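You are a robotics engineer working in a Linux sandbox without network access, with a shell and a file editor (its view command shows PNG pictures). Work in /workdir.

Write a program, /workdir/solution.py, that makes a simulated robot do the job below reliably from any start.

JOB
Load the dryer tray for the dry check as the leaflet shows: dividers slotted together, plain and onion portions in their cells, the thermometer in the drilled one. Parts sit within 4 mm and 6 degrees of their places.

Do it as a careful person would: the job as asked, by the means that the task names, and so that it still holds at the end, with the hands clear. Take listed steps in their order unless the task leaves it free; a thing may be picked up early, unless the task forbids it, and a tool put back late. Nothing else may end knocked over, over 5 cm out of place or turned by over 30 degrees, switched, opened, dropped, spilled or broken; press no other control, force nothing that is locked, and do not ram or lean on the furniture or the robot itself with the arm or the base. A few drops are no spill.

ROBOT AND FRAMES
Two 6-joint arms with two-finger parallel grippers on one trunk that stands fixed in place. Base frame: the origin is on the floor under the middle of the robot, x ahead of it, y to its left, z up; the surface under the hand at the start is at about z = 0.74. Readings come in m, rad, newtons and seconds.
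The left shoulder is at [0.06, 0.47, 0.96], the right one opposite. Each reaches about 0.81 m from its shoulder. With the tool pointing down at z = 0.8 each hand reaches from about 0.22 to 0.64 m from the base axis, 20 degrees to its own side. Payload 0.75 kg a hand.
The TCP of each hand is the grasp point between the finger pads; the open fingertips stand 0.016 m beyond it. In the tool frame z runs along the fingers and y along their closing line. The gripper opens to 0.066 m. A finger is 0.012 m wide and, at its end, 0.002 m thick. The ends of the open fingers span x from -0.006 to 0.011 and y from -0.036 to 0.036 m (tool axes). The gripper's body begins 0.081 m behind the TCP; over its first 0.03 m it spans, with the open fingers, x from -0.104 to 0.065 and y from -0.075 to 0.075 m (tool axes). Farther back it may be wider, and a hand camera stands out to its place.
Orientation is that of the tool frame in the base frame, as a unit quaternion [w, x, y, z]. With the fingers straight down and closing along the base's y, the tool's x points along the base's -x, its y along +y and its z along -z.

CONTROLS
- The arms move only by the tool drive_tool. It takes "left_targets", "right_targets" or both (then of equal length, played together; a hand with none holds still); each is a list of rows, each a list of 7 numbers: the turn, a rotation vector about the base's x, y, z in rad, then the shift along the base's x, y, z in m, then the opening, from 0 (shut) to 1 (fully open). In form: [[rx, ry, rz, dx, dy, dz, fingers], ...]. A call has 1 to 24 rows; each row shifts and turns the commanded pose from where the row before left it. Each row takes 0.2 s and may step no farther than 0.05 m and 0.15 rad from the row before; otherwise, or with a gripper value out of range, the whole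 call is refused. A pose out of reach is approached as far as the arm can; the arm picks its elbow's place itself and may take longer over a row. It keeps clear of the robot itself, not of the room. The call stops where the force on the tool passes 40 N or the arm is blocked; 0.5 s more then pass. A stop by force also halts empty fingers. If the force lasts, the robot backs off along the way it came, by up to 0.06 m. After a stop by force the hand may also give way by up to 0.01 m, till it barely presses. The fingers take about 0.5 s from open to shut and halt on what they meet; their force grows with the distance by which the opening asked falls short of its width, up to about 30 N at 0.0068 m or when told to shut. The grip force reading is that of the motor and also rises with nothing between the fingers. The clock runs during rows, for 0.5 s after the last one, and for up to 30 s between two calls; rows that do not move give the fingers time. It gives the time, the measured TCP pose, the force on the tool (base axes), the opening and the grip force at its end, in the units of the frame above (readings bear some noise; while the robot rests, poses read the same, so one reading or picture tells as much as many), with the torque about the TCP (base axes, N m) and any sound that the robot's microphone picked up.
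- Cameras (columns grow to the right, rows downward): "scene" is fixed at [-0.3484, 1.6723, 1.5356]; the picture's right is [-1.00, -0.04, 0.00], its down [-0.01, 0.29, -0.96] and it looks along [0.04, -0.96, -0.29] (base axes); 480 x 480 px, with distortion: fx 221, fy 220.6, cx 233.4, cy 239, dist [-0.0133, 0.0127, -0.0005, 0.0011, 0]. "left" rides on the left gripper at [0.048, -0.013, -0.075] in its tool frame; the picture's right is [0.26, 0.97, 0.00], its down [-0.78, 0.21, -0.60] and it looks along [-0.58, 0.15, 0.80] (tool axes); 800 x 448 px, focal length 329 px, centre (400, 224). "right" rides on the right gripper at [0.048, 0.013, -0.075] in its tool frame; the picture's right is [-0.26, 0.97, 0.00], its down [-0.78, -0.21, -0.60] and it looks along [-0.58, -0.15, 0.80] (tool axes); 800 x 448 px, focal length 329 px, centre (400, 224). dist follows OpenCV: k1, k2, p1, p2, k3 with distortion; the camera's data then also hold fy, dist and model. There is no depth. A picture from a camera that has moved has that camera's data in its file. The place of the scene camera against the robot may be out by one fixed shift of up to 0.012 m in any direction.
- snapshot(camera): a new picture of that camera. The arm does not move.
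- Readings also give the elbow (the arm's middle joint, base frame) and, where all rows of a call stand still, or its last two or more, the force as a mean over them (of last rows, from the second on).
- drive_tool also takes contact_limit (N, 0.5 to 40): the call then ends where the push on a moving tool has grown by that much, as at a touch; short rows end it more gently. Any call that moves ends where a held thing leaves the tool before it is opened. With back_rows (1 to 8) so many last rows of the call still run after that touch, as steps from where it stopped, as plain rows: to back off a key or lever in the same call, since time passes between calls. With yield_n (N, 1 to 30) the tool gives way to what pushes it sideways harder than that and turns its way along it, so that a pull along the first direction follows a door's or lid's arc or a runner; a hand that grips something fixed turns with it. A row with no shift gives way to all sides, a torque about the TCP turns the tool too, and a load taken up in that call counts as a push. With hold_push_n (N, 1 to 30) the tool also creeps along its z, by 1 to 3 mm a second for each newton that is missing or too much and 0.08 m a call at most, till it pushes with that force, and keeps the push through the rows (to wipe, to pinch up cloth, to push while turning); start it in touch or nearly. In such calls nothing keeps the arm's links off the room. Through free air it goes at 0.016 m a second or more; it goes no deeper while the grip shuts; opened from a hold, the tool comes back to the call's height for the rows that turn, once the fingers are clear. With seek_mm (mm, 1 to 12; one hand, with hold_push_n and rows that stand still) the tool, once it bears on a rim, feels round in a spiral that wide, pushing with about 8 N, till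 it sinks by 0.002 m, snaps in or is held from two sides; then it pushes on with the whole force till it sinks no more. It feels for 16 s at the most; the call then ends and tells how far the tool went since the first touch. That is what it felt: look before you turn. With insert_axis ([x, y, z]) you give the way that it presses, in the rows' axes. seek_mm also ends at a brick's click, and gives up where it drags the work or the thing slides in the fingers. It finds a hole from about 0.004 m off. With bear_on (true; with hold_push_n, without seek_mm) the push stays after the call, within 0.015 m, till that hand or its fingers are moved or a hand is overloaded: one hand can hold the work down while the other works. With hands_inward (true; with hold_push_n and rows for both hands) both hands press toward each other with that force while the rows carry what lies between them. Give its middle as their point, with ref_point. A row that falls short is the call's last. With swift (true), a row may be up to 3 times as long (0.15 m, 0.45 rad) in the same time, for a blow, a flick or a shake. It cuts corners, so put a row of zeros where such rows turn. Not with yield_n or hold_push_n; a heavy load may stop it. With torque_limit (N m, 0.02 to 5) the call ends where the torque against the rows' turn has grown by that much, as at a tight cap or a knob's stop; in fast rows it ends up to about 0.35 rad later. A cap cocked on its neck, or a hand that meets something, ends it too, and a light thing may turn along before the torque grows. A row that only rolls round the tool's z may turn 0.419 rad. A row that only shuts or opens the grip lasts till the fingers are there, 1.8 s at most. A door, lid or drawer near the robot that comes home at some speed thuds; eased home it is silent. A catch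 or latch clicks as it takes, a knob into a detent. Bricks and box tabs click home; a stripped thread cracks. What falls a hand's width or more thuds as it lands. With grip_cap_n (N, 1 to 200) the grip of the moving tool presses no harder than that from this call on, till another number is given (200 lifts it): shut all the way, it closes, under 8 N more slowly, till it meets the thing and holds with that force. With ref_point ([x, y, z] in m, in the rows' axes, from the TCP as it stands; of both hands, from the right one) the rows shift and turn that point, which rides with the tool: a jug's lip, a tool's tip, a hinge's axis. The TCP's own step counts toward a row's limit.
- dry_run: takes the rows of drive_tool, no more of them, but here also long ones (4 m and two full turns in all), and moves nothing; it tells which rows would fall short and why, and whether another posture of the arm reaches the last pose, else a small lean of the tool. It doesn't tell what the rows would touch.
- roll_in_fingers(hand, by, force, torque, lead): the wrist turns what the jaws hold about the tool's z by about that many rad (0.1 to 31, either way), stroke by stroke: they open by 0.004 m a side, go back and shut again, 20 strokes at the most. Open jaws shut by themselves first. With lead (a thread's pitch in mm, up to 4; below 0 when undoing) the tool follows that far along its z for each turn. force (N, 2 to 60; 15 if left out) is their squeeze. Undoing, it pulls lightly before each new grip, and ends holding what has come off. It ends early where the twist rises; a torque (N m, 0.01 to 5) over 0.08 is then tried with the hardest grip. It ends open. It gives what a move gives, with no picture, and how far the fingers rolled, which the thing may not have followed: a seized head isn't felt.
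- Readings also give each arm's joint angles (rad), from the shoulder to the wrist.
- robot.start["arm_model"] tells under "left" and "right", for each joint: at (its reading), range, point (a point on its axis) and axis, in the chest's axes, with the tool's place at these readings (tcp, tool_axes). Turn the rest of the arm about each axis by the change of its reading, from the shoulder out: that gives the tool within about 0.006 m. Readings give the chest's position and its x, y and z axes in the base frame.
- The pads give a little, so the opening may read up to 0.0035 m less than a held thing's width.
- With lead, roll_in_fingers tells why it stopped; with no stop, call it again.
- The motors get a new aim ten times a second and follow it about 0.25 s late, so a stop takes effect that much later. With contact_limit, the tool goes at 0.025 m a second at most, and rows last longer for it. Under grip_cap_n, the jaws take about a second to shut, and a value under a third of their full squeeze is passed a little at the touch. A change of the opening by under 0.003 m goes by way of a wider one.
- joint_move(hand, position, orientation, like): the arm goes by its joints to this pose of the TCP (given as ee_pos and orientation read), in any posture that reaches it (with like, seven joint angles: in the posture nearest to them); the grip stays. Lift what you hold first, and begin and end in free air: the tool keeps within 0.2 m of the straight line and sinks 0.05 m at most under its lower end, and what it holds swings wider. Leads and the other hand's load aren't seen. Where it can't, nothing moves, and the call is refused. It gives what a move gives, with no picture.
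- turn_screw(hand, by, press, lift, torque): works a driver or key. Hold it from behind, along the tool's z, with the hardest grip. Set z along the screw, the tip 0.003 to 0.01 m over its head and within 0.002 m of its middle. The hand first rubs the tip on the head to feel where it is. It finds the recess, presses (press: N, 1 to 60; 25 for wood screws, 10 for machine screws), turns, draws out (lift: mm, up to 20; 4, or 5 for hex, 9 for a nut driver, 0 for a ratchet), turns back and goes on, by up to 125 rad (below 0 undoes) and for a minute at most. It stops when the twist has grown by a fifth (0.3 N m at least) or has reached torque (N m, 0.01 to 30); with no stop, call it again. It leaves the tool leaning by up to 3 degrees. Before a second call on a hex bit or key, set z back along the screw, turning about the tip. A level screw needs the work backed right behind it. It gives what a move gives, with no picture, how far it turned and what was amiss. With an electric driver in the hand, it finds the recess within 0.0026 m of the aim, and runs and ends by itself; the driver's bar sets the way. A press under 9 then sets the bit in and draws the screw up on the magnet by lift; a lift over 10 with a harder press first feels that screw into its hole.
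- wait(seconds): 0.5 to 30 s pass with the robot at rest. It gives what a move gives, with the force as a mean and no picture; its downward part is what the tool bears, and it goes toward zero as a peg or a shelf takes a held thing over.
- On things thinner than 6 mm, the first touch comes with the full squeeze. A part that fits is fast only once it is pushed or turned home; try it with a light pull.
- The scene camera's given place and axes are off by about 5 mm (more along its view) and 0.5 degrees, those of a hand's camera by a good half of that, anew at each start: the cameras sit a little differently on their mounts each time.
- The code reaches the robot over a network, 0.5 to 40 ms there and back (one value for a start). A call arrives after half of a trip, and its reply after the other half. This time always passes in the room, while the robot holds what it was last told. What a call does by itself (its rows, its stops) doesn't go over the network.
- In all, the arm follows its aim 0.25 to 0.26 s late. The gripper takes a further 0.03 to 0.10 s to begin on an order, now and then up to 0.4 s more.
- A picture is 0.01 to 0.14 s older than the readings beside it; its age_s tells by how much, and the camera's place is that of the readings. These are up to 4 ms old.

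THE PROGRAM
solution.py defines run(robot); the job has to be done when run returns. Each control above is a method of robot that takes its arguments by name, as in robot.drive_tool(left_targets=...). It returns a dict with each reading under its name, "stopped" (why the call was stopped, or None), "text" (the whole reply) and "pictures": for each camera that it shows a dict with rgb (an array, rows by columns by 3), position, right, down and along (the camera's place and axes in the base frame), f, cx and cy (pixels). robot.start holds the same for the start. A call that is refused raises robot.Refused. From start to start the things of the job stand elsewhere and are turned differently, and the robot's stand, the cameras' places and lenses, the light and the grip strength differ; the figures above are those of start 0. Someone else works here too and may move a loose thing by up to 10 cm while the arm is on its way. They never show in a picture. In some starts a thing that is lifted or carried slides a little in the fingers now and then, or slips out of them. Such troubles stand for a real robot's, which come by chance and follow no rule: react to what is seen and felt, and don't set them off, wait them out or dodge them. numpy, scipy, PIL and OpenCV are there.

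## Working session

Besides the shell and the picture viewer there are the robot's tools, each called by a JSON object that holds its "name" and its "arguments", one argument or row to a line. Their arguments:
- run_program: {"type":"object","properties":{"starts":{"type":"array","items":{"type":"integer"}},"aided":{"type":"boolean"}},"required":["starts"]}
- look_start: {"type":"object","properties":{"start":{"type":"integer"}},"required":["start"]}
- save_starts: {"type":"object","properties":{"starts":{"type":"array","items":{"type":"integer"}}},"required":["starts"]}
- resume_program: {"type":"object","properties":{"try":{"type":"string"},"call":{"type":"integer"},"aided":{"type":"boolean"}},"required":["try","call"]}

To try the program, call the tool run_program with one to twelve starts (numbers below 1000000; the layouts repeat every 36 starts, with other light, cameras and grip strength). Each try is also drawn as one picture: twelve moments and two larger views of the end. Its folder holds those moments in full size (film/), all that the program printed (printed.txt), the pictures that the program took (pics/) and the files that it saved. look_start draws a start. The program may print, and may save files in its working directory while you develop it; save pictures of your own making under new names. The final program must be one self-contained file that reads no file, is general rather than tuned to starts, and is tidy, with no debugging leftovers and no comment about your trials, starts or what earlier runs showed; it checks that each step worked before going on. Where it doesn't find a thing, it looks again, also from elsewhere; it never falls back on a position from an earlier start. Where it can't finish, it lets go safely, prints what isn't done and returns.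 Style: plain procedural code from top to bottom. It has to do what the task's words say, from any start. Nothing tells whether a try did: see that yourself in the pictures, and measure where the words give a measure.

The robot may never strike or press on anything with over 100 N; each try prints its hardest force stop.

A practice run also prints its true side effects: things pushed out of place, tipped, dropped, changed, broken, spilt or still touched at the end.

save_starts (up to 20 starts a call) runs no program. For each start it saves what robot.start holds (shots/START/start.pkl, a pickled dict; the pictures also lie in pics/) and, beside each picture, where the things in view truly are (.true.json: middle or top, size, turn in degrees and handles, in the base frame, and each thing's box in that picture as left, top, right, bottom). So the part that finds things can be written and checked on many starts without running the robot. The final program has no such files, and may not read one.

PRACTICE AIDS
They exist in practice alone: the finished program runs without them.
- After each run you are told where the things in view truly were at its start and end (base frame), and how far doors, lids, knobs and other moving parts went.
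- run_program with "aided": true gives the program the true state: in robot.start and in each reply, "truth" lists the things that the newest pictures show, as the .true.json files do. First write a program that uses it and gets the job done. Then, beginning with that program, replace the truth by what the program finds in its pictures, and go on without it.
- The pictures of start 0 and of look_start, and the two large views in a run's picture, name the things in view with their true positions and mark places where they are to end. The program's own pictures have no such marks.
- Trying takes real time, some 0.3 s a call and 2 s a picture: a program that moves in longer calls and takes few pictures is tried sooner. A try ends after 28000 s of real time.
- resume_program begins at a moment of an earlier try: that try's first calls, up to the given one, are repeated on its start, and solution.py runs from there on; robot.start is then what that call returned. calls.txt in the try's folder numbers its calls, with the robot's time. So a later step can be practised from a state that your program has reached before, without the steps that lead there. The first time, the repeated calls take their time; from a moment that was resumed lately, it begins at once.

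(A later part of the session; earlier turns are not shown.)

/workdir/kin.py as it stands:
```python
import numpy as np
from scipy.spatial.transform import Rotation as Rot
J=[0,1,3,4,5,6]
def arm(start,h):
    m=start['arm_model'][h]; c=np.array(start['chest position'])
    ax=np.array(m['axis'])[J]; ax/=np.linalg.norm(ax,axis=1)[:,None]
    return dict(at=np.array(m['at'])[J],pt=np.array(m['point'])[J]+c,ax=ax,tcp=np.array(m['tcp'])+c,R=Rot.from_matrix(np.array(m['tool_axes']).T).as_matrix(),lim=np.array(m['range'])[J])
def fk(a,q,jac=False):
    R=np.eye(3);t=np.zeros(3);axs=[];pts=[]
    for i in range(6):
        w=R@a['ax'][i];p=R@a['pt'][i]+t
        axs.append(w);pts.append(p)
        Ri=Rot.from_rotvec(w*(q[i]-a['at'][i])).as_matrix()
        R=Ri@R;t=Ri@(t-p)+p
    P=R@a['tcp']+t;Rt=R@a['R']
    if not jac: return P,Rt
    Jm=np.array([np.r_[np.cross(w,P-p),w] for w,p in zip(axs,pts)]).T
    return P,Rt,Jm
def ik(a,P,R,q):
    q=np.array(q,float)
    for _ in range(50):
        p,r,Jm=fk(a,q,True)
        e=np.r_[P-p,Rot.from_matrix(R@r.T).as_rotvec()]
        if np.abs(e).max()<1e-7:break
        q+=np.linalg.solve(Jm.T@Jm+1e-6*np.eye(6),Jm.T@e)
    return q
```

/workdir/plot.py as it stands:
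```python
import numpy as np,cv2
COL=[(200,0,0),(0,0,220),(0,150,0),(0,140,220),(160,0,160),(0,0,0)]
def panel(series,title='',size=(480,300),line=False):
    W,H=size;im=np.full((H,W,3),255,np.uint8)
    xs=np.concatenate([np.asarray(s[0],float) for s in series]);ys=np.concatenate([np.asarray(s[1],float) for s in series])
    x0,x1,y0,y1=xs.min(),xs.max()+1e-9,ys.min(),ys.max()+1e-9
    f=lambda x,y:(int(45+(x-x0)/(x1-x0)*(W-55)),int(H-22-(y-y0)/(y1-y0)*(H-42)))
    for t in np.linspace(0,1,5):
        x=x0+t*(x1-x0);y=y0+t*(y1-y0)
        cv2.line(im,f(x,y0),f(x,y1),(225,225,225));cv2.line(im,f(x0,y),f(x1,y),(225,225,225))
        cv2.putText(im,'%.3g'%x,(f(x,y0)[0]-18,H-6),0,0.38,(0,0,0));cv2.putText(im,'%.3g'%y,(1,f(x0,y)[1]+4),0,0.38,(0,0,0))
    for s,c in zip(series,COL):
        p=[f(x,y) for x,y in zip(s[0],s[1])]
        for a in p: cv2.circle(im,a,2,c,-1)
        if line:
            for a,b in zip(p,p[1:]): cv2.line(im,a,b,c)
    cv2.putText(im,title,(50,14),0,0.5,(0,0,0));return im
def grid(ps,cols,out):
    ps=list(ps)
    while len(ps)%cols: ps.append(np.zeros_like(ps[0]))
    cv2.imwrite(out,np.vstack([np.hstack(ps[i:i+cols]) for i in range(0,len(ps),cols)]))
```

```bash
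cd /workdir && cat > fr4.py <<'EOF'
from kin import *
from plot import *
import pickle,sys
np.set_printoptions(precision=1,suppress=True,linewidth=200)
expm=lambda w:Rot.from_rotvec(w).as_matrix()
def chain(a,q):
    R=np.eye(3);t=np.zeros(3);axs=[];pts=[]
    for i in range(6):
        w=R@a['ax'][i];p=R@a['pt'][i]+t
        axs.append(w);pts.append(p)
        Ri=expm(w*(q[i]-a['at'][i]));R=Ri@R;t=Ri@(t-p)+p
    return np.array(axs),np.array(pts),R@a['tcp']+t,R@a['R']
def grav(axs,pts,P,Rt):
    coms=[(1,0.8,pts[1]*.3+pts[2]*.7),(2,0.35,pts[2]*.65+pts[4]*.35),(3,0.4,pts[2]*.2+pts[4]*.8),(4,0.12,P-Rt[:,2]*0.15),(5,0.55,P-Rt[:,2]*0.1+Rt[:,0]*0.01)]
    return np.array([sum(m*axs[j]@np.cross(c-pts[j],[0,0,-9.81]) for l,m,c in coms if l>=j) for j in range(6)])
ps=[]
for run,h in(('005_start5','left'),('007_start3','left'),('007_start3','right')):
    L=pickle.load(open('runs/'+run+'/log.pkl','rb'))
    a=arm(L[0]['r'],h);rows=[];qp=a['at'];pp=None
    for e in L:
        if e['kind'] not in('go',) or e['h']!=h: continue
        r=e['r'];q=np.array(r[h+'_joint angles'])[J]
        axs,pts,P,R=chain(a,q);qc=ik(a,e['p'],e['R'],q)
        F=np.array(r[h+'_force']);Tq=np.array(r[h+'_ft_torque'])
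        tau=np.r_[[axs[j]@np.cross(pts[4]-pts[j],F) for j in range(3)],axs[3:]@Tq]
        dq=np.zeros(6)
        if pp is not None:
            w=Rot.from_matrix(e['R']@pp[1].T).as_rotvec();dq=qc-ik(a,e['p']-0.1*(e['p']-pp[0]),expm(-0.1*w)@e['R'],qc)
        pp=(e['p'],e['R'])
        if e['tag']=='rand' and abs(qc-q).max()<0.2: rows.append(np.r_[grav(axs,pts,P,R),tau,dq,q-qc])
    A=np.array(rows)
    for j in(1,2,3,4):
        ps.append(panel([(A[m,j],A[m,6+j]) for m in(A[:,12+j]>0.01,A[:,12+j]<-0.01,abs(A[:,12+j])<=0.01) if m.any()],run+h+' j%d tau vs grav'%j,(400,260)))
    pe=[panel([(A[m,6+j],1000*A[m,18+j]) for m in(A[:,12+j]>0.01,A[:,12+j]<-0.01,abs(A[:,12+j])<=0.01) if m.any()],run+h+' j%d e vs tau'%j,(400,260)) for j in(1,2,3,4)]
grid(ps+pe,4,'v/p.png')
EOF
python fr4.py
```

```text
(no output)
```

View /workdir/v/p.png

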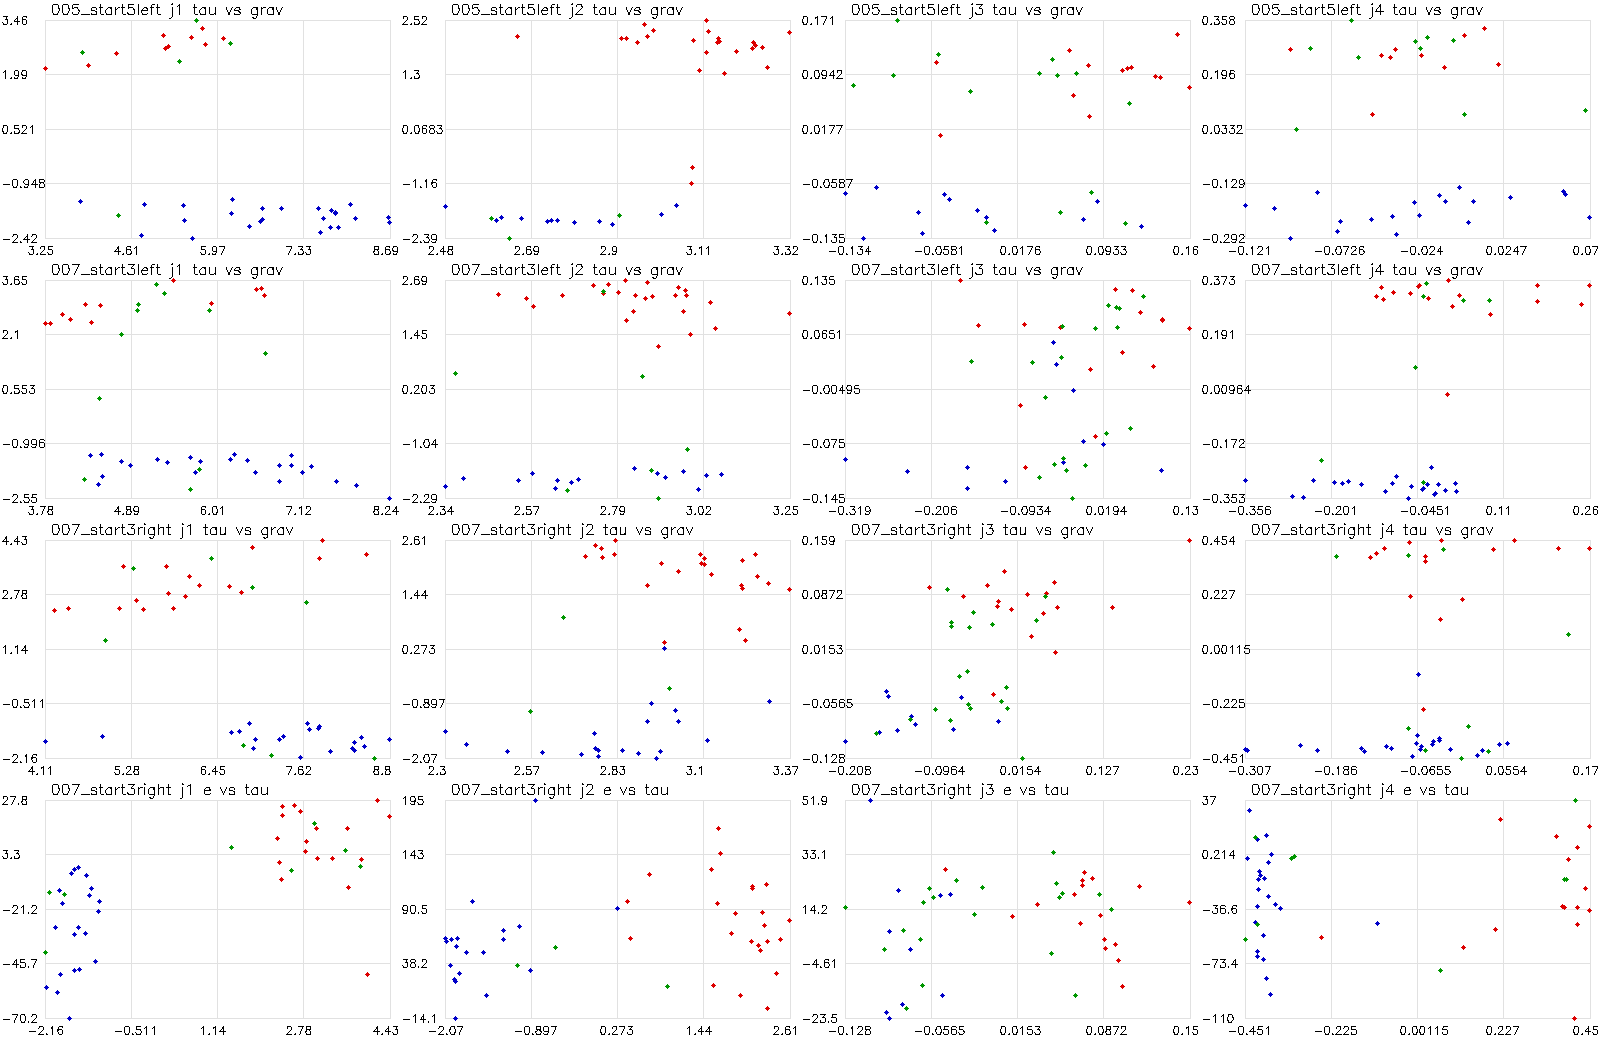

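```bash
cd /workdir && head -c 1200 runs/007_start3/calls.txt; echo; cat > fr5.py <<'EOF'
exec(open('fr4.py').read().split('ps=[]')[0])
KP=np.array([43,133,227,25,85,14.])
L=pickle.load(open('runs/'+sys.argv[1]+'/log.pkl','rb'));h=sys.argv[2]
a=arm(L[0]['r'],h);pp=None;prev=np.zeros(6);n=0
for e in L:
    if e['kind'] not in('go',) or e['h']!=h or e['tag'][:2]=='ax': continue
    r=e['r'];q=np.array(r[h+'_joint angles'])[J]
    axs,pts,P,R=chain(a,q)
    F=np.array(r[h+'_force']);Tq=np.array(r[h+'_ft_torque'])
    tau=np.r_[[axs[j]@np.cross(pts[4]-pts[j],F) for j in range(3)],axs[3:]@Tq];tau[0]=0
    qc=q-tau/KP-np.array([0,-.003,.018,0,-.009,0])
    Pc,Rc=fk(a,qc);d=np.r_[(Pc-e['p'])*1000,np.degrees(Rot.from_matrix(Rc@e['R'].T).as_rotvec())]
    if pp is not None: print(e['tag'],d,'step',((e['p']-pp[0])*1000).round(),np.degrees(Rot.from_matrix(e['R']@pp[1].T).as_rotvec()).round(),'R' if 'reach' in r['text'] else '',r['stopped'] or '')
    pp=(e['p'],e['R']);n+=1
    if n>36: break
EOF
python fr5.py 007_start3 left
```

```text
1 2.2 s drive_tool
2 5.2 s drive_tool
3 5.2 s snapshot
4 9.3 s drive_tool
5 9.4 s snapshot
6 11.3 s drive_tool
7 11.3 s snapshot
8 12.3 s drive_tool
9 12.3 s snapshot
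10 15.0 s drive_tool
11 15.1 s snapshot
12 19.0 s drive_tool
13 19.0 s snapshot
14 19.9 s drive_tool
15 20.0 s snapshot
16 21.7 s drive_tool
17 21.7 s snapshot
18 23.5 s drive_tool
19 23.5 s snapshot
20 24.4 s drive_tool
21 24.5 s snapshot
22 26.4 s drive_tool
23 26.4 s snapshot
24 31.2 s drive_tool
25 31.2 s snapshot
26 32.2 s drive_tool
27 32.2 s snapshot
28 33.5 s drive_tool
29 33.5 s snapshot
30 35.5 s drive_tool
31 35.5 s snapshot
32 36.5 s drive_tool
33 36.5 s snapshot
34 41.0 s drive_tool
35 41.0 s snapshot
36 44.6 s drive_tool
37 44.6 s snapshot
38 45.5 s drive_tool
39 45.6 s snapshot
40 48.5 s drive_tool
41 48.5 s snapshot
42 52.3 s drive_tool
43 52.3 s snapshot
44 53.2 s drive_tool
45 53.3 s snapshot
46 55.8 s drive_tool
47 55.8 s snapshot
48 57.6 s drive_tool
49 57.7 s snapshot
50 58.6 s drive_tool
51 58.6 s snapshot
52 62.8 s drive_tool
53 62.8 s snapshot
54 64.4 s drive_tool
55 64.4 s snapshot
56 65.3 s drive_tool
57 65.4 s snapshot
58 67.2 s drive_tool
59 67.2 s snapshot
60 68.7 s drive_tool
61 68.7 s sn
rand [ 1.7  1.3 -0.1 -0.5  0.6  0.4] step [ 77. -83. -18.] [ -22.   -2. -128.]  
rand [ 0.1 -0.5  3.5 -0.4  0.9 -0.1] step [-58. 115.  55.] [  2. -24. -32.]  
small [-0.3 -1.7  2.3 -0.2  1.5 -0.5] step [14.  7.  1.] [-1. -2.  3.]  
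rand [ 1.2  0.6  3.4 -0.2 -0.2  0.1] step [  6. -42.  -7.] [-3.  5. 78.]  
rand [ 1.9  0.2  5.7  0.4  1.3 -0.5] step [ 14.  96. -19.] [  -8.   -9. -124.]  
small [ 1.9  1.6  3.3  0.4  1.5 -0.5] step [ 3. -7. 10.] [0. 0. 2.]  
rand [ 0.7  2.5 -0.5  0.4  1.9 -0.5] step [  -6. -113.  -25.] [ -5. -19.  28.]  
rand [ 0.2 -0.4  2.5 -0.3  1.4 -0.5] step [ 59. 152.  -7.] [ 8. 22. 11.]  
small [ 1.4  0.6  4.3 -0.8  1.2  0.4] step [ -7. -15.   4.] [ 1.  2. -1.]  
rand [ 0.8  1.8  0.8 -0.4  1.2  0.2] step [ -18. -201.   -7.] [  3. -16.   7.]  
rand [ 2.1  0.4 -0.3  1.1 -0.6  0. ] step [-61. -21. -12.] [-20.  -4. 159.]  
small [ 0.   0.2 -1.8  1.5 -0.4  0.4] step [  6. -10.  -3.] [-3. -1. -0.]  
rand [ 0.8  0.7 -0.8  1.5 -0.3  0. ] step [ -0.  51. -14.] [  7. -12.  10.]  
rand [ 1.7 -2.3  4.7  0.  -0.9 -0.1] step [ 0. 47. 31.] [ -0.  15. -44.]  
small [ 1.  -1.9  2.9  0.1 -0.8  0.4] step [ 3. 10.  7.] [-1. -0. -1.]  
rand [1.  1.1 0.2 0.4 1.6 0.2] step [ 29. -15.   3.] [  -2.   -2. -152.]  
rand [ 0.5 -1.4  2.9 -0.7 -0.  -0.1] step [ 45.  15. -33.] [ 16.  19. 101.]  
small [-0.2  1.2 -1.9 -0.3  0.4  0.3] step [14. -3. -6.] [ 2. -2.  1.]  
rand [ 0.7  0.6 -1.2 -0.   2.   0.4] step [ 2. 21. 78.] [-13. -13. -83.]  
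rand [ 1.2  0.3  4.3 -0.  -0.2  0.1] step [-141.  -48.   -4.] [ -8.  11. 113.]  
small [-0.4 -2.5  7.9 -0.5 -0.4  0.2] step [-9. 15.  8.] [-1.  1. -1.]  
rand [ 1.3 -1.   5.6 -0.5  0.6 -0.3] step [ 61. 134. -67.] [ 24.  -3. -63.]  
rand [ 0.5  1.7  0.8 -0.2  0.6  0.3] step [  -3. -192.   19.] [11.  4. -5.]  
small [ 0.2  0.6  1.5 -0.3  0.8  0.2] step [-11.  -8.   2.] [-1.  2.  1.]  
rand [-1.  -1.3  2.8  0.6  0.1  0.2] step [  3. 131. -22.] [-25. -14. 130.]  
rand [ 0.  -1.2  1.5  1.2  0.2 -0.5] step [ 76.  42. -23.] [-2. -3. 24.]  
small [-0.5  1.   1.9  1.1  0.3  0.3] step [-11.  -4. -12.] [ 1. -1. -1.]  
rand [ 1.4  1.8  0.9  0.9 -0.5  0.2] step [ 40. -81.  38.] [ 16.  17. -31.]  
rand [ 1.3  0.9  0.   1.4  0.  -0. ] step [-77. -86. -34.] [12.  7. 26.]  
small [-2.2 -0.4 -0.4  1.5  0.3 -0.4] step [  4.   3. -14.] [2. 2. 2.]  
rand [-3.1  1.8 -5.8  0.8  0.2  0.3] step [ 69. -51.  37.] [-49.   8. -69.]  
rand [-0.1 -1.6  2.9 -0.7  1.3  0.4] step [-91. 160.  21.] [-12. -45. -91.]  
small [-0.5 -1.4  4.4 -0.7  1.  -0.2] step [14. -1. 10.] [-3. -1.  0.]  
rand [ 0.5  0.3  2.6 -0.5 -0.4  0.2] step [ 39. -31.   5.] [ 6. 16. 88.]  
rand [ 0.5 -0.8  3.3  0.3  1.7 -0.4] step [-47. 150. -57.] [  -1.   -3. -144.]  
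small [1.  0.8 4.9 0.4 2.  0.4] step [ -4. -13.   4.] [-3. -3. -3.]  
```

```bash
cd /workdir && cat > k2.py <<'EOF'
import pickle,numpy as np
from scipy.spatial.transform import Rotation as Rot
from scipy.optimize import least_squares
np.set_printoptions(precision=4,suppress=True,linewidth=200)
L=pickle.load(open('runs/007_start3/log.pkl','rb'))
for h in('left','right'):
    m=L[0]['r']['arm_model'][h];print(np.array(m['range']).T,m['at']);print(np.array(m['point']).T);print(np.array(m['axis']).T,m['tcp'],m['tool_axes'])
E=lambda a,t:Rot.from_euler(a,t).as_matrix()
def fk(q,s,x):
    R=E('z',-s*q[0])@E('y',q[1]);p=np.array([.06,.47*s,.96])+R@[x[0],0,x[1]]
    R=R@E('y',q[2]);p=p+R@[0,0,x[2]]
    R=R@E('z',-s*q[3])@E('y',q[4])@E('z',-s*q[5]);return p+R@[x[4],0,x[3]],R
for h,s in(('left',1),('right',-1)):
    S=[e for e in L if e['kind']=='snap' and e['h']==h]
    Q=[np.array(e['r'][h+'_joint angles'])[[0,1,3,4,5,6]] for e in S]
    f=lambda x:np.concatenate([fk(q,s,x)[0]-e['r'][h+'_ee_pos'] for q,e in zip(Q,S)])
    o=least_squares(f,[.06,.3,.3,.2,0]);print(o.x,np.std(o.fun))
    d=[Rot.from_matrix(fk(q,s,o.x)[1].T@Rot.from_quat(e['r'][h+'_orientation'],scalar_first=True).as_matrix()).as_rotvec() for q,e in zip(Q,S)];print(np.mean(d,0),np.std(d,0))
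    c=[fk(q,s,o.x)[1].T@np.c_[np.array(e['pic']['position'])-fk(q,s,o.x)[0],e['pic']['right'],e['pic']['down'],e['pic']['along']] for q,e in zip(Q,S)];print(np.mean(c,0).T,np.std(c,0).max(0))
    print(S[0]['pic']['position'],S[0]['pic']['right'],{k:v for k,v in S[0]['pic'].items() if k in('f','cx','cy','age_s')})
    v=np.unique(np.round(np.array(Q)[:,1]/(2*np.pi/4096)%1,2));print(v)
EOF
python k2.py
```

```text
[[-3.0543 -1.8151  0.      0.0349 -3.0543 -1.8326 -3.0543]
 [ 3.0543  1.2217  0.      3.1067  3.0543  2.1991  3.0543]] [0.86638, 0.07138, 0.0, 1.44182, 0.00384, 1.63782, 0.86376]
[[ 0.06    0.06    0.06    0.1123  0.2416  0.3063  0.3053]
 [ 0.47    0.47    0.47    0.4084  0.2563  0.1802  0.1807]
 [-0.048   0.      0.      0.295   0.3065  0.3122  0.2075]]
[[ 0.      0.762   0.      0.762  -0.6465  0.7622  0.0091]
 [ 0.      0.6475  0.      0.6475  0.7608  0.6474 -0.0048]
 [-1.      0.      0.      0.     -0.0574 -0.0039  0.9999]] [0.3045, 0.1811, 0.1125] [[-1.0, 0.0021, 0.0084], [0.0022, 1.0, 0.0048], [-0.0083, 0.0048, -1.0]]
[[-3.0543 -1.8151  0.      0.0349 -3.0543 -1.8326 -3.0543]
 [ 3.0543  1.2217  0.      3.1067  3.0543  2.1991  3.0543]] [0.90426, 0.28257, 0.0, 1.35891, 0.00052, 1.51198, 0.90268]
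[[ 0.06    0.06    0.06    0.1471  0.2704  0.3321  0.3313]
 [-0.47   -0.47   -0.47   -0.3593 -0.2025 -0.1241 -0.125 ]
 [-0.0481  0.      0.      0.2715  0.2573  0.2503  0.1455]]
[[ 0.     -0.786   0.     -0.786   0.6167 -0.786  -0.0078]
 [ 0.      0.6182  0.      0.6182  0.784   0.6182 -0.0092]
 [ 1.      0.      0.      0.     -0.0708  0.0005 -0.9999]] [0.3306, -0.1259, 0.0505] [[-1.0, -0.0008, 0.0071], [-0.0009, 1.0, -0.0092], [-0.007, -0.0092, -0.9999]]
[ 0.0595  0.3     0.3     0.1998 -0.0001] 0.00029297480793529553
[-0.0002 -0.001  -0.0007] [0.0012 0.0011 0.0011]
[[ 0.048  -0.0128 -0.0757]
 [ 0.257   0.9664  0.0003]
 [-0.7749  0.2063 -0.5975]
 [-0.5775  0.1533  0.8019]] [0.001  0.0009 0.0008 0.0009]
[0.3286 0.1989 0.9854] [-0.9848 -0.1701 -0.0353] {'f': 329.3, 'cx': 400.0, 'cy': 224.0, 'age_s': 0.022}
[0.01 0.04 0.08 0.1  0.13 0.15 0.17 0.18 0.23 0.24 0.25 0.28 0.31 0.32 0.34 0.37 0.39 0.4  0.41 0.42 0.43 0.44 0.46 0.48 0.49 0.51 0.52 0.54 0.63 0.64 0.66 0.68 0.71 0.73 0.74 0.77 0.81 0.83 0.84
 0.85 0.87 0.89 0.9  0.92 0.94 0.96 0.97 0.98 0.99]
[ 0.0595  0.3     0.3001  0.1997 -0.0001] 0.00031294099369105413
[-0.0001 -0.0008  0.0008] [0.0012 0.0011 0.0011]
[[ 0.0479  0.0129 -0.0749]
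 [-0.2564  0.9666  0.0001]
 [-0.7752 -0.2056 -0.5974]
 [-0.5774 -0.1532  0.802 ]] [0.0005 0.0009 0.0008 0.0009]
[ 0.3217 -0.1216  0.9601] [-0.9299  0.3641 -0.0513] {'f': 329.3, 'cx': 400.0, 'cy': 224.0, 'age_s': 0.043}
[0.05 0.06 0.07 0.1  0.11 0.13 0.14 0.15 0.18 0.19 0.2  0.25 0.27 0.28 0.32 0.33 0.37 0.39 0.4  0.41 0.42 0.44 0.47 0.5  0.56 0.58 0.59 0.6  0.61 0.62 0.66 0.68 0.7  0.73 0.74 0.75 0.78 0.82 0.83
 0.85 0.88 0.91 0.94 0.97 0.99]
```

```bash
mkdir -p /workdir/src && cd /workdir/src && cat > a_base.py <<'EOF'
"""Load the dryer tray: dividers, portions and thermometer, in the leaflet's order."""
import itertools
from types import SimpleNamespace

import cv2
import numpy as np
from scipy.spatial.transform import Rotation

HANDS = ("left", "right")
UP = np.array([0.0, 0.0, 1.0])


class Trouble(Exception):
    """A step has failed."""


# ------------------------------------------------------------------ geometry

def turn(vector):
    return Rotation.from_rotvec(vector).as_matrix()


def turn_of(matrix):
    return Rotation.from_matrix(matrix).as_rotvec()


def frame(rotation, position):
    pose = np.eye(4)
    pose[:3, :3], pose[:3, 3] = rotation, position
    return pose


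def shift(x=0.0, y=0.0, z=0.0):
    return frame(np.eye(3), (x, y, z))


def about(axis, angle):
    """A turn about the x (0), y (1) or z (2) axis, as a pose."""
    pose, i, j = np.eye(4), (axis + 1) % 3, (axis + 2) % 3
    pose[i, i] = pose[j, j] = np.cos(angle)
    pose[j, i], pose[i, j] = np.sin(angle), -np.sin(angle)
    return pose


def flat(x, y, z, yaw):
    return shift(x, y, z) @ about(2, yaw)


def yaw_of(pose):
    return np.arctan2(pose[1, 0], pose[0, 0])


def inverse(pose):
    return frame(pose[:3, :3].T, -pose[:3, :3].T @ pose[:3, 3])


def place_of(pose, points):
    return np.asarray(points) @ pose[:3, :3].T + pose[:3, 3]


def nudged(pose, step):
    """The pose after a shift and a turn about its own origin, both in outer axes."""
    return frame(turn(step[3:]) @ pose[:3, :3], pose[:3, 3] + step[:3])


def step_between(a, b):
    return np.r_[b[:3, 3] - a[:3, 3], turn_of(b[:3, :3] @ a[:3, :3].T)]


def unit(vector):
    return vector / np.linalg.norm(vector, axis=-1, keepdims=True)


EOF
cat > b_arm.py <<'EOF'
# ------------------------------------------------------------------ the arms

SHOULDER = (0.06, 0.47, 0.96)
ELBOW_OFFSET, UPPER_ARM, FOREARM, HAND_LENGTH = 0.0595, 0.3, 0.3, 0.2
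JOINT_LOW = np.array([-2.0, -1.0, 0.5, -2.2, 0.25, -2.95])
JOINT_HIGH = np.array([2.0, 1.19, 2.6, 2.2, 2.1, 2.95])
STIFFNESS = np.array([43.0, 133.0, 227.0, 25.0, 85.0, 14.0])
FULL_OPENING = 0.066


def new_arm(name, start):
    """An arm's state. Offsets, base and mount are refined from its camera's pictures."""
    side = 1 if name == "left" else -1
    arm = SimpleNamespace(name=name, side=side, offsets=np.zeros(6), fingers=1.0,
                          base=shift(SHOULDER[0], side * SHOULDER[1], SHOULDER[2]),
                          play=np.zeros(6), held=None)
    arm.given_base = arm.base.copy()
    read_arm(arm, start)
    picture = start["pictures"][name]
    axes = np.array([picture["right"], picture["down"], picture["along"]]).T
    arm.mount = inverse(tool_pose(arm)) @ frame(turn(turn_of(axes)), picture["position"])
    arm.given_mount = arm.mount.copy()
    return arm


def chain(side, base, q):
    """The tool's pose, and each joint's axis and a point on it."""
    pose, axes, points = base, [], []
    links = (None, None, shift(ELBOW_OFFSET, 0, UPPER_ARM), shift(0, 0, FOREARM), None, None)
    for angle, axis, link in zip(q, (2, 1, 1, 2, 1, 2), links):
        sign = -side if axis == 2 else 1
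        pose = (pose if link is None else pose @ link) @ about(axis, sign * angle)
        axes.append(sign * pose[:3, axis])
        points.append(pose[:3, 3])
    return pose @ shift(0, 0, HAND_LENGTH), np.array(axes), np.array(points)


def tool_pose(arm, q=None):
    """Where the tool truly is at these joint readings."""
    return chain(arm.side, arm.base, (arm.q if q is None else q) + arm.offsets)[0]


def joints_for(arm, pose):
    """The joint readings that put the tool at this pose, or as near as the arm stretches."""
    local = inverse(arm.base) @ pose
    x, y, z = local[:3, 3] - HAND_LENGTH * local[:3, 2]
    chord, out = np.hypot(ELBOW_OFFSET, UPPER_ARM), np.hypot(x, y)
    crank = np.arctan2(ELBOW_OFFSET, UPPER_ARM)
    bend = np.arccos(np.clip((out**2 + z**2 - chord**2 - FOREARM**2) / (2 * chord * FOREARM), -1, 1))
    shoulder = np.arctan2(out, z) - crank - np.arctan2(FOREARM * np.sin(bend), chord + FOREARM * np.cos(bend))
    heading = np.arctan2(y, x)
    rest = inverse(about(2, heading) @ about(1, shoulder + bend + crank)) @ local
    rolls = np.arctan2(rest[1, 2], rest[0, 2]), np.arctan2(rest[2, 1], -rest[2, 0])
    return np.array([-arm.side * heading, shoulder, bend + crank, -arm.side * rolls[0],
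                     np.arccos(np.clip(rest[2, 2], -1, 1)), -arm.side * rolls[1]]) - arm.offsets


def joint_margin(arm, pose):
    """How far the joints stay from their limits at this pose; below zero it is out of reach."""
    q = joints_for(arm, pose)
    return min((q - JOINT_LOW).min(), (JOINT_HIGH - q).min())


def read_arm(arm, reply):
    q = np.delete(reply[arm.name + "_joint angles"], 2)
    pose, axes, points = chain(arm.side, arm.given_base, q)
    levers = np.cross(axes, pose[:3, 3] - points).T
    miss = reply[arm.name + "_ee_pos"] - pose[:3, 3]
    arm.q = q + levers.T @ np.linalg.solve(levers @ levers.T + 0.05 * np.eye(3), miss)
    arm.width = reply[arm.name + "_grip_width"]
    arm.force = np.array(reply[arm.name + "_force"])
    arm.torques = np.r_[np.cross(axes[:3], points[4] - points[:3]) @ arm.force,
                        axes[3:] @ reply[arm.name + "_ft_torque"]]


def half_play(q):
    """Half of the stretch over which friction holds each joint while its command moves."""
    stretch = UPPER_ARM * np.sin(q[1] + 0.2) + FOREARM * np.sin(q[1] + q[2])
    return np.array([0.0028, 0.0085 + 0.023 * stretch, 0.0075, 0.002, 0.0033, 0.0038])


def commands_along(arm, path):
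    """Joint commands that make the joints follow the path: each reversal first takes up the play."""
    play, last = arm.play.copy(), arm.q
    commands = [last + play * half_play(last)]
    for q in path:
        moving = np.abs(q - last) > 0.0009
        reversal = moving & (np.abs(np.sign(q - last) - play) > 0.5)
        play = np.where(moving, np.sign(q - last), play)
        if len(commands) == 1 and reversal.any() and len(path) > 1:
            commands.append(last + play * half_play(last))
        last = np.where(moving, q, last)
        commands.append(last + play * half_play(last))
    return commands, play


def rows_for(arm, commands, fingers):
    poses = [chain(arm.side, arm.given_base, q)[0] for q in commands]
    steps = [step_between(a, b) for a, b in zip(poses, poses[1:])]
    return [[*map(float, step[3:]), *map(float, step[:3]), float(fingers)] for step in steps]


def split_long(rows):
    """Cut rows that step too far into equal parts, for all hands alike."""
    count = max(map(len, rows.values()))
    rows = {hand: [[0.0] * 6 + r[0][6:]] * (count - len(r)) + r for hand, r in rows.items()}
    result = {hand: [] for hand in rows}
    for i in range(count):
        parts = 1 + int(max(max(np.linalg.norm(r[i][:3]) / 0.149, np.linalg.norm(r[i][3:6]) / 0.049)
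                            for r in rows.values()))
        for hand, r in rows.items():
            result[hand] += [[value / parts for value in r[i][:6]] + r[i][6:]] * parts
    return result


def follow(w, paths, **options):
    """Drive the hands along joint paths of equal length. Returns why it was stopped, or None."""
    before = {hand: w.arms[hand].q for hand in paths}
    plans = {hand: commands_along(w.arms[hand], path) for hand, path in paths.items()}
    rows = split_long({hand: rows_for(w.arms[hand], plans[hand][0], w.arms[hand].fingers) for hand in paths})
    for first in range(0, len(rows[next(iter(rows))]), 24):
        reply = w.robot.drive_tool(**{hand + "_targets": r[first:first + 24] for hand, r in rows.items()},
                                   **options)
        if reply["stopped"]:
            break
    for arm in w.arms.values():
        read_arm(arm, reply)
    for hand, (commands, play) in plans.items():
        arm = w.arms[hand]
        moved = arm.q - before[hand]
        if reply["stopped"]:
            arm.play = np.clip(-(arm.torques - [0, 0.8, 0.2, 0, 0, 0]) / STIFFNESS / half_play(arm.q), -1, 1)
            arm.play[0] = 0
        else:
            arm.play = np.where((np.abs(moved) > 0.002) & (len(paths[hand]) == 1), np.sign(moved), play)
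    return reply["stopped"]


def line(w, goals, pace=0.03, **options):
    """Move the tools in straight lines to their goals, by `pace` metres a row."""
    starts = {hand: tool_pose(w.arms[hand]) for hand in goals}
    steps = {hand: step_between(starts[hand], goal) for hand, goal in goals.items()}
    count = 1 + int(max(max(np.linalg.norm(s[:3]), np.linalg.norm(s[3:]) / 4) for s in steps.values()) / pace)
    paths = {}
    for hand in goals:
        path = [joints_for(w.arms[hand], nudged(starts[hand], steps[hand] * (i + 1) / count)) for i in range(count)]
        paths[hand] = np.unwrap([w.arms[hand].q] + path, axis=0)[1:]
    return follow(w, paths, **options)


def travel(w, goals, pace=0.04):
    """Move the tools in straight lines through free air; the wrists turn as their joints allow."""
    ends = {hand: joints_for(w.arms[hand], goal) for hand, goal in goals.items()}
    starts = {hand: tool_pose(w.arms[hand]) for hand in goals}
    count = 1 + int(max(max(np.linalg.norm(goals[hand][:3, 3] - starts[hand][:3, 3]),
                            np.abs(ends[hand] - w.arms[hand].q).max() / 3) for hand in goals) / pace)
    paths = {hand: [] for hand in goals}
    for (hand, goal), i in itertools.product(goals.items(), range(count)):
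        arm, part = w.arms[hand], (i + 1) / count
        q = arm.q + part * (ends[hand] - arm.q)
        pose = tool_pose(arm, q)
        pose[:3, 3] = starts[hand][:3, 3] + part * (goal[:3, 3] - starts[hand][:3, 3])
        paths[hand].append(joints_for(arm, pose) if joint_margin(arm, pose) > -0.03 else q)
    return follow(w, paths)


EOF
cat > z_dev.py <<'EOF'
# ---- dev harness
import pickle as _pickle, time as _time
class Spy:
    def __init__(s,robot):
        s._r=robot; s.start=robot.start; s.Refused=robot.Refused; s.log=[('start',{},robot.start)]; s.t0=_time.time(); s.truth=robot.start.get('truth'); s.n=0
    def __getattr__(s,name):
        f=getattr(s._r,name)
        def g(**kw):
            r=f(**kw); s.n+=1; s.last=r
            if r.get('truth'): s.truth=r['truth']
            s.log.append((name,kw,r)); return r
        return g
    def save(s):
        _pickle.dump(s.log,open('log.pkl','wb')); print('calls',s.n,'pictures',sum(l[0]=='snapshot' for l in s.log),'real s',round(_time.time()-s.t0),'cpu',round(_time.process_time()))
np.set_printoptions(precision=1,suppress=True,linewidth=200)
def mm(step): return np.r_[step[:3]*1000,np.degrees(step[3:])]
EOF
cat > t_motion.py <<'EOF'
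def run(robot):
    robot=Spy(robot)
    w=SimpleNamespace(robot=robot,arms={h:new_arm(h,robot.start) for h in HANDS})
    rng=np.random.default_rng(0)
    for h in HANDS:
        arm=w.arms[h];n=0
        while n<12:
            G=flat(rng.uniform(.35,.62),arm.side*rng.uniform(.05,.5),0.83,rng.uniform(-2,2))@about(1,np.pi-rng.uniform(0,1)**2*.6)
            if joint_margin(arm,G)<0 or joint_margin(arm,shift(z=.08)@G)<0: continue
            n+=1;out=[]
            def rec(tag,goal): out.append(tag+str(mm(step_between(goal,tool_pose(arm)))[:3]))
            g=shift(z=.08)@G;travel(w,{h:g});rec('T',g)
            g=shift(z=.03)@G;line(w,{h:g});rec('D',g)
            G=shift(*rng.normal(0,.002,2))@G
            g=shift(z=.02)@G;line(w,{h:g});rec('d',g)
            line(w,{h:g});rec('s',g)
            line(w,{h:g});rec('s',g)
            g=G;line(w,{h:g},pace=.01);rec('D',g)
            g=shift(z=.03)@G;line(w,{h:g},pace=.01);rec('U',g)
            g=shift(z=.08)@G;line(w,{h:g})
            print(h,np.round(arm.q[1],2),' '.join(out))
        travel(w,{h:flat(.35,.35*arm.side,1.0,0)@about(1,np.pi)})
    robot.save()
EOF
cat > ../build.sh <<'EOF'
#!/bin/sh
# build.sh test_file : library parts + dev harness + test
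cd /workdir/src && cat $(ls [a-s]_*.py) z_dev.py "$@" > ../solution.py && python -c "import ast;ast.parse(open('/workdir/solution.py').read())"
EOF
chmod +x ../build.sh; ../build.sh t_motion.py; cd ..; python - <<'EOF'
import pickle,solution as S,numpy as np
st=pickle.load(open('shots/0/start.pkl','rb'))
for h in S.HANDS:
    a=S.new_arm(h,st);print(S.joints_for(a,S.tool_pose(a))-a.q,S.tool_pose(a)[:3,3]*1000,st[h+'_ee_pos'],a.mount[:3,3]*1000)
    q=np.array([.3,.5,1.2,.4,1.,-2.]);print((S.joints_for(a,S.tool_pose(a,q))-q)*1e6)
EOF
```

```text
[ 0.  0. -0.  0.  0. -0.] [ 327.1  134.5 1006.9] [0.327, 0.1345, 1.0069] [ 49.3 -13.4 -75.8]
[ 0. -0. -0.  0.  0.  0.]
[ 0.  0.  0. -0. -0.  0.] [ 310.2 -171.7 1067.8] [0.3102, -0.1715, 1.0678] [ 48.2  12.2 -74.8]
[ 0. -0. -0.  0.  0.  0.]
```

{"name": "run_program", "arguments": {
  "starts": [5]
}}

```text
start 5: the program ran to its end; ended at 263 s after 197 calls; force stops 0; side effects: none; picture: runs/008_start5/film.png
truly, at the start (base frame, m): dryer tray middle [0.529, 0.02, 0.758], turned -90.0 degrees; long divider middle [0.38, 0.02, 0.756], turned -90.0 degrees; cross divider middle [0.281, 0.155, 0.756], turned 92.0 degrees; cross divider middle [0.297, -0.095, 0.756], turned -90.0 degrees; cross divider middle [0.338, 0.135, 0.756], turned -90.0 degrees; cross divider middle [0.338, -0.095, 0.756], turned -90.0 degrees; plain beef portion middle [0.303, 0.317, 0.759], turned 98.0 degrees; plain beef portion middle [0.323, 0.453, 0.759], turned 17.0 degrees; plain beef portion middle [0.481, 0.335, 0.759], turned -2.0 degrees; plain beef portion middle [0.515, 0.504, 0.756], turned 64.0 degrees; onion beef portion middle [0.336, -0.295, 0.759], turned 3.0 degrees; onion beef portion middle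 [0.311, -0.412, 0.759], turned -138.0 degrees; onion beef portion middle [0.446, -0.372, 0.759], turned 7.0 degrees; onion beef portion middle [0.469, -0.468, 0.751], turned 171.0 degrees; onion beef portion middle [0.576, -0.295, 0.759], turned 3.0 degrees; drilled onion portion middle [0.576, -0.385, 0.759], turned -2.0 degrees
truly, at the end (base frame, m): dryer tray middle [0.529, 0.02, 0.758], turned -90.0 degrees; long divider middle [0.38, 0.02, 0.756], turned -90.0 degrees; cross divider middle [0.281, 0.155, 0.756], turned 92.0 degrees; cross divider middle [0.338, 0.135, 0.756], turned -90.0 degrees; cross divider middle [0.338, -0.095, 0.756], turned -90.0 degrees; plain beef portion middle [0.303, 0.317, 0.759], turned 98.0 degrees; plain beef portion middle [0.323, 0.453, 0.759], turned 17.0 degrees; plain beef portion middle [0.481, 0.335, 0.759], turned -2.0 degrees; plain beef portion middle [0.515, 0.504, 0.756], turned 64.0 degrees; onion beef portion middle [0.336, -0.295, 0.759], turned 3.0 degrees; onion beef portion middle [0.311, -0.412, 0.759], turned -138.0 degrees; onion beef portion middle [0.446, -0.372, 0.759], turned 7.0 degrees; onion beef portion middle [0.469, -0.468, 0.751], turned 171.0 degrees; onion beef portion middle [0.576, -0.295, 0.759], turned 3.0 degrees; drilled onion portion middle [0.576, -0.385, 0.759], turned -2.0 degrees; button thermometer middle [0.684, 0.434, 0.755], turned -93.0 degrees
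2.1] D[-0.8  0.5  3.3] U[ 1.  -0.2 -2.9]
left 0.63 T[-0.8 -1.1 -0.1] D[-0.3 -0.2 -0.6] d[-0.1  0.7  0. ] s[-1.3  0.1 -2.8] s[-0.2  0.6 -0.6] D[-0.  -0.9  2.1] U[1.3 1.4 0.5]
left 0.17 T[0.5 1.4 8.4] D[-3.3 -0.3  1.7] d[-0.5  0.3 -1. ] s[ 1.4 -0.1 -0.1] s[0.1 0.1 0.2] D[-1.8  0.6  0.1] U[ 1.6 -0.2 -1.9]
left 0.29 T[-1.3 -1.2  0.4] D[-1.6 -1.3  2.1] d[-0.   0.8 -0.5] s[-1.3 -0.4 -1.4] s[ 1.4 -0.7  1.7] D[-0.2  2.1 -1.1] U[-1.4 -1.8 -1.4]
left -0.03 T[0.7 2.3 3.5] D[-3.7 -2.4  3.2] d[-0.5  0.2 -0.7] s[ 1.6  0.2 -0.6] s[ 0.5  0.1 -0.8] D[ 0.3 -0.7  1.4] U[-0.1  0.  -1.5]
left 0.66 T[ 2.1  1.4 -9. ] D[-0.4  0.7 -0.1] d[ 0.3  0.4 -0.6] s[0.9 0.6 0.7] s[-1.1 -2.2 -0.1] D[-0.2  2.   1.3] U[ 0.7 -0.5 -3.3]
left 0.38 T[0.9 0.6 4.8] D[-0.9  1.   1.9] d[-0.8  0.1 -0.9] s[-0.7  0.1 -0.6] s[ 0.6 -1.2 -0.3] D[-1.8  1.6  1.6] U[-0.1 -1.1 -1.7]
right 0.44 T[-5.  -2.8 -2.6] D[-0.8  1.   0.5] d[ 0.2 -0.3 -1.5] s[-0.1 -0.2 -2. ] s[ 0.2  0.  -0.1] D[-1.2  1.2  1.7] U[ 1.3 -1.  -3. ]
right 0.5 T[-0.6  2.8  2.3] D[-1.2 -2.   1.4] d[-0.1 -0.1 -0.6] s[ 0.8  0.3 -2. ] s[-0.6  0.1 -0. ] D[-2.4 -0.1  0.6] U[ 3.6 -0.9 -2.2]
right 0.11 T[2.3 1.3 8.4] D[-2.7  0.1  3.1] d[-0.2  0.6 -1.2] s[ 0.4  1.1 -1.2] s[ 1.1 -0.2  0. ] D[-0.4 -1.1 -0.3] U[ 0.3 -0.5  0. ]
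right 0.67 T[  0.7  -1.1 -10. ] D[-2.8 -2.1 -0.6] d[ 0.2 -0.4  1.7] s[ 0.4  0.1 -0.5] s[-2.4  0.2 -1. ] D[-0.7 -1.2  7.1] U[3.8 1.9 8.3]
right 0.09 T[ 2.  -0.1  8.5] D[-3.3 -1.2  1. ] d[ 0.4  0.7 -0.9] s[ 0.4  0.  -1.1] s[-0.5  0.   0.4] D[-1.7  0.7  1.5] U[ 0.9  0.8 -1. ]
right 0.69 T[-1.4 -1.9 -7.1] D[-0.5 -0.9  1.8] d[-0.6  0.  -0.9] s[ 0.1  1.1 -0.3] s[ 0.2 -0.1 -0.2] D[-0.9 -0.7 -0. ] U[ 2.   2.1 -1.4]
right 0.36 T[ 2.1 -2.2  6.5] D[-3.1 -0.6  1.1] d[ 0.2  0.7 -0.3] s[-0.4 -1.  -1.7] s[0.8 0.2 0.5] D[-1.5  1.3  0.6] U[ 1.1  0.4 -1.3]
right 0.42 T[-1.6  1.7  0.9] D[-2.4 -0.6  1.5] d[-0.2 -0.7 -1. ] s[3.3 1.1 2. ] s[-0.1 -0.2 -0.6] D[-2.  -1.4 -1.8] U[ 1.2  0.7 -2.4]
right 0.69 T[-0.2  0.1 -2.1] D[-2.8 -1.1  1.8] d[ 0.2  0.3 -0.6] s[ 0.5  0.3 -1. ] s[-1.2 -0.  -1.2] D[ 1.5 -0.9  1.8] U[ 0.1  0.5 -2.8]
right 0.98 T[-0.3  0.1 -2.8] D[-2.2 -2.  -1.7] d[-0.1  0.3  4.4] s[2.5 1.8 1.9] s[0.  1.2 1.1] D[-2.1 -1.1 -3. ] U[3.6 1.2 0.1]
right 0.29 T[ 0.   3.7 12.7] D[-2.5 -0.1 -1. ] d[-1.3 -1.2  0.4] s[ 1.  -0.1 -0. ] s[-0.3  0.6 -0.1] D[-0.7 -0.8  1.3] U[ 2.  -0.1 -0.8]
right 0.17 T[-1.5 -2.5  1.8] D[-2.4  0.5  1. ] d[ 0.4 -0.4  0.4] s[-0.1 -0.5 -0.5] s[-1.   1.7 -0.8] D[1.2 0.1 2.4] U[ 0.2 -0.4 -3.1]
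calls 197 pictures 0 real s 171 cpu 2
```

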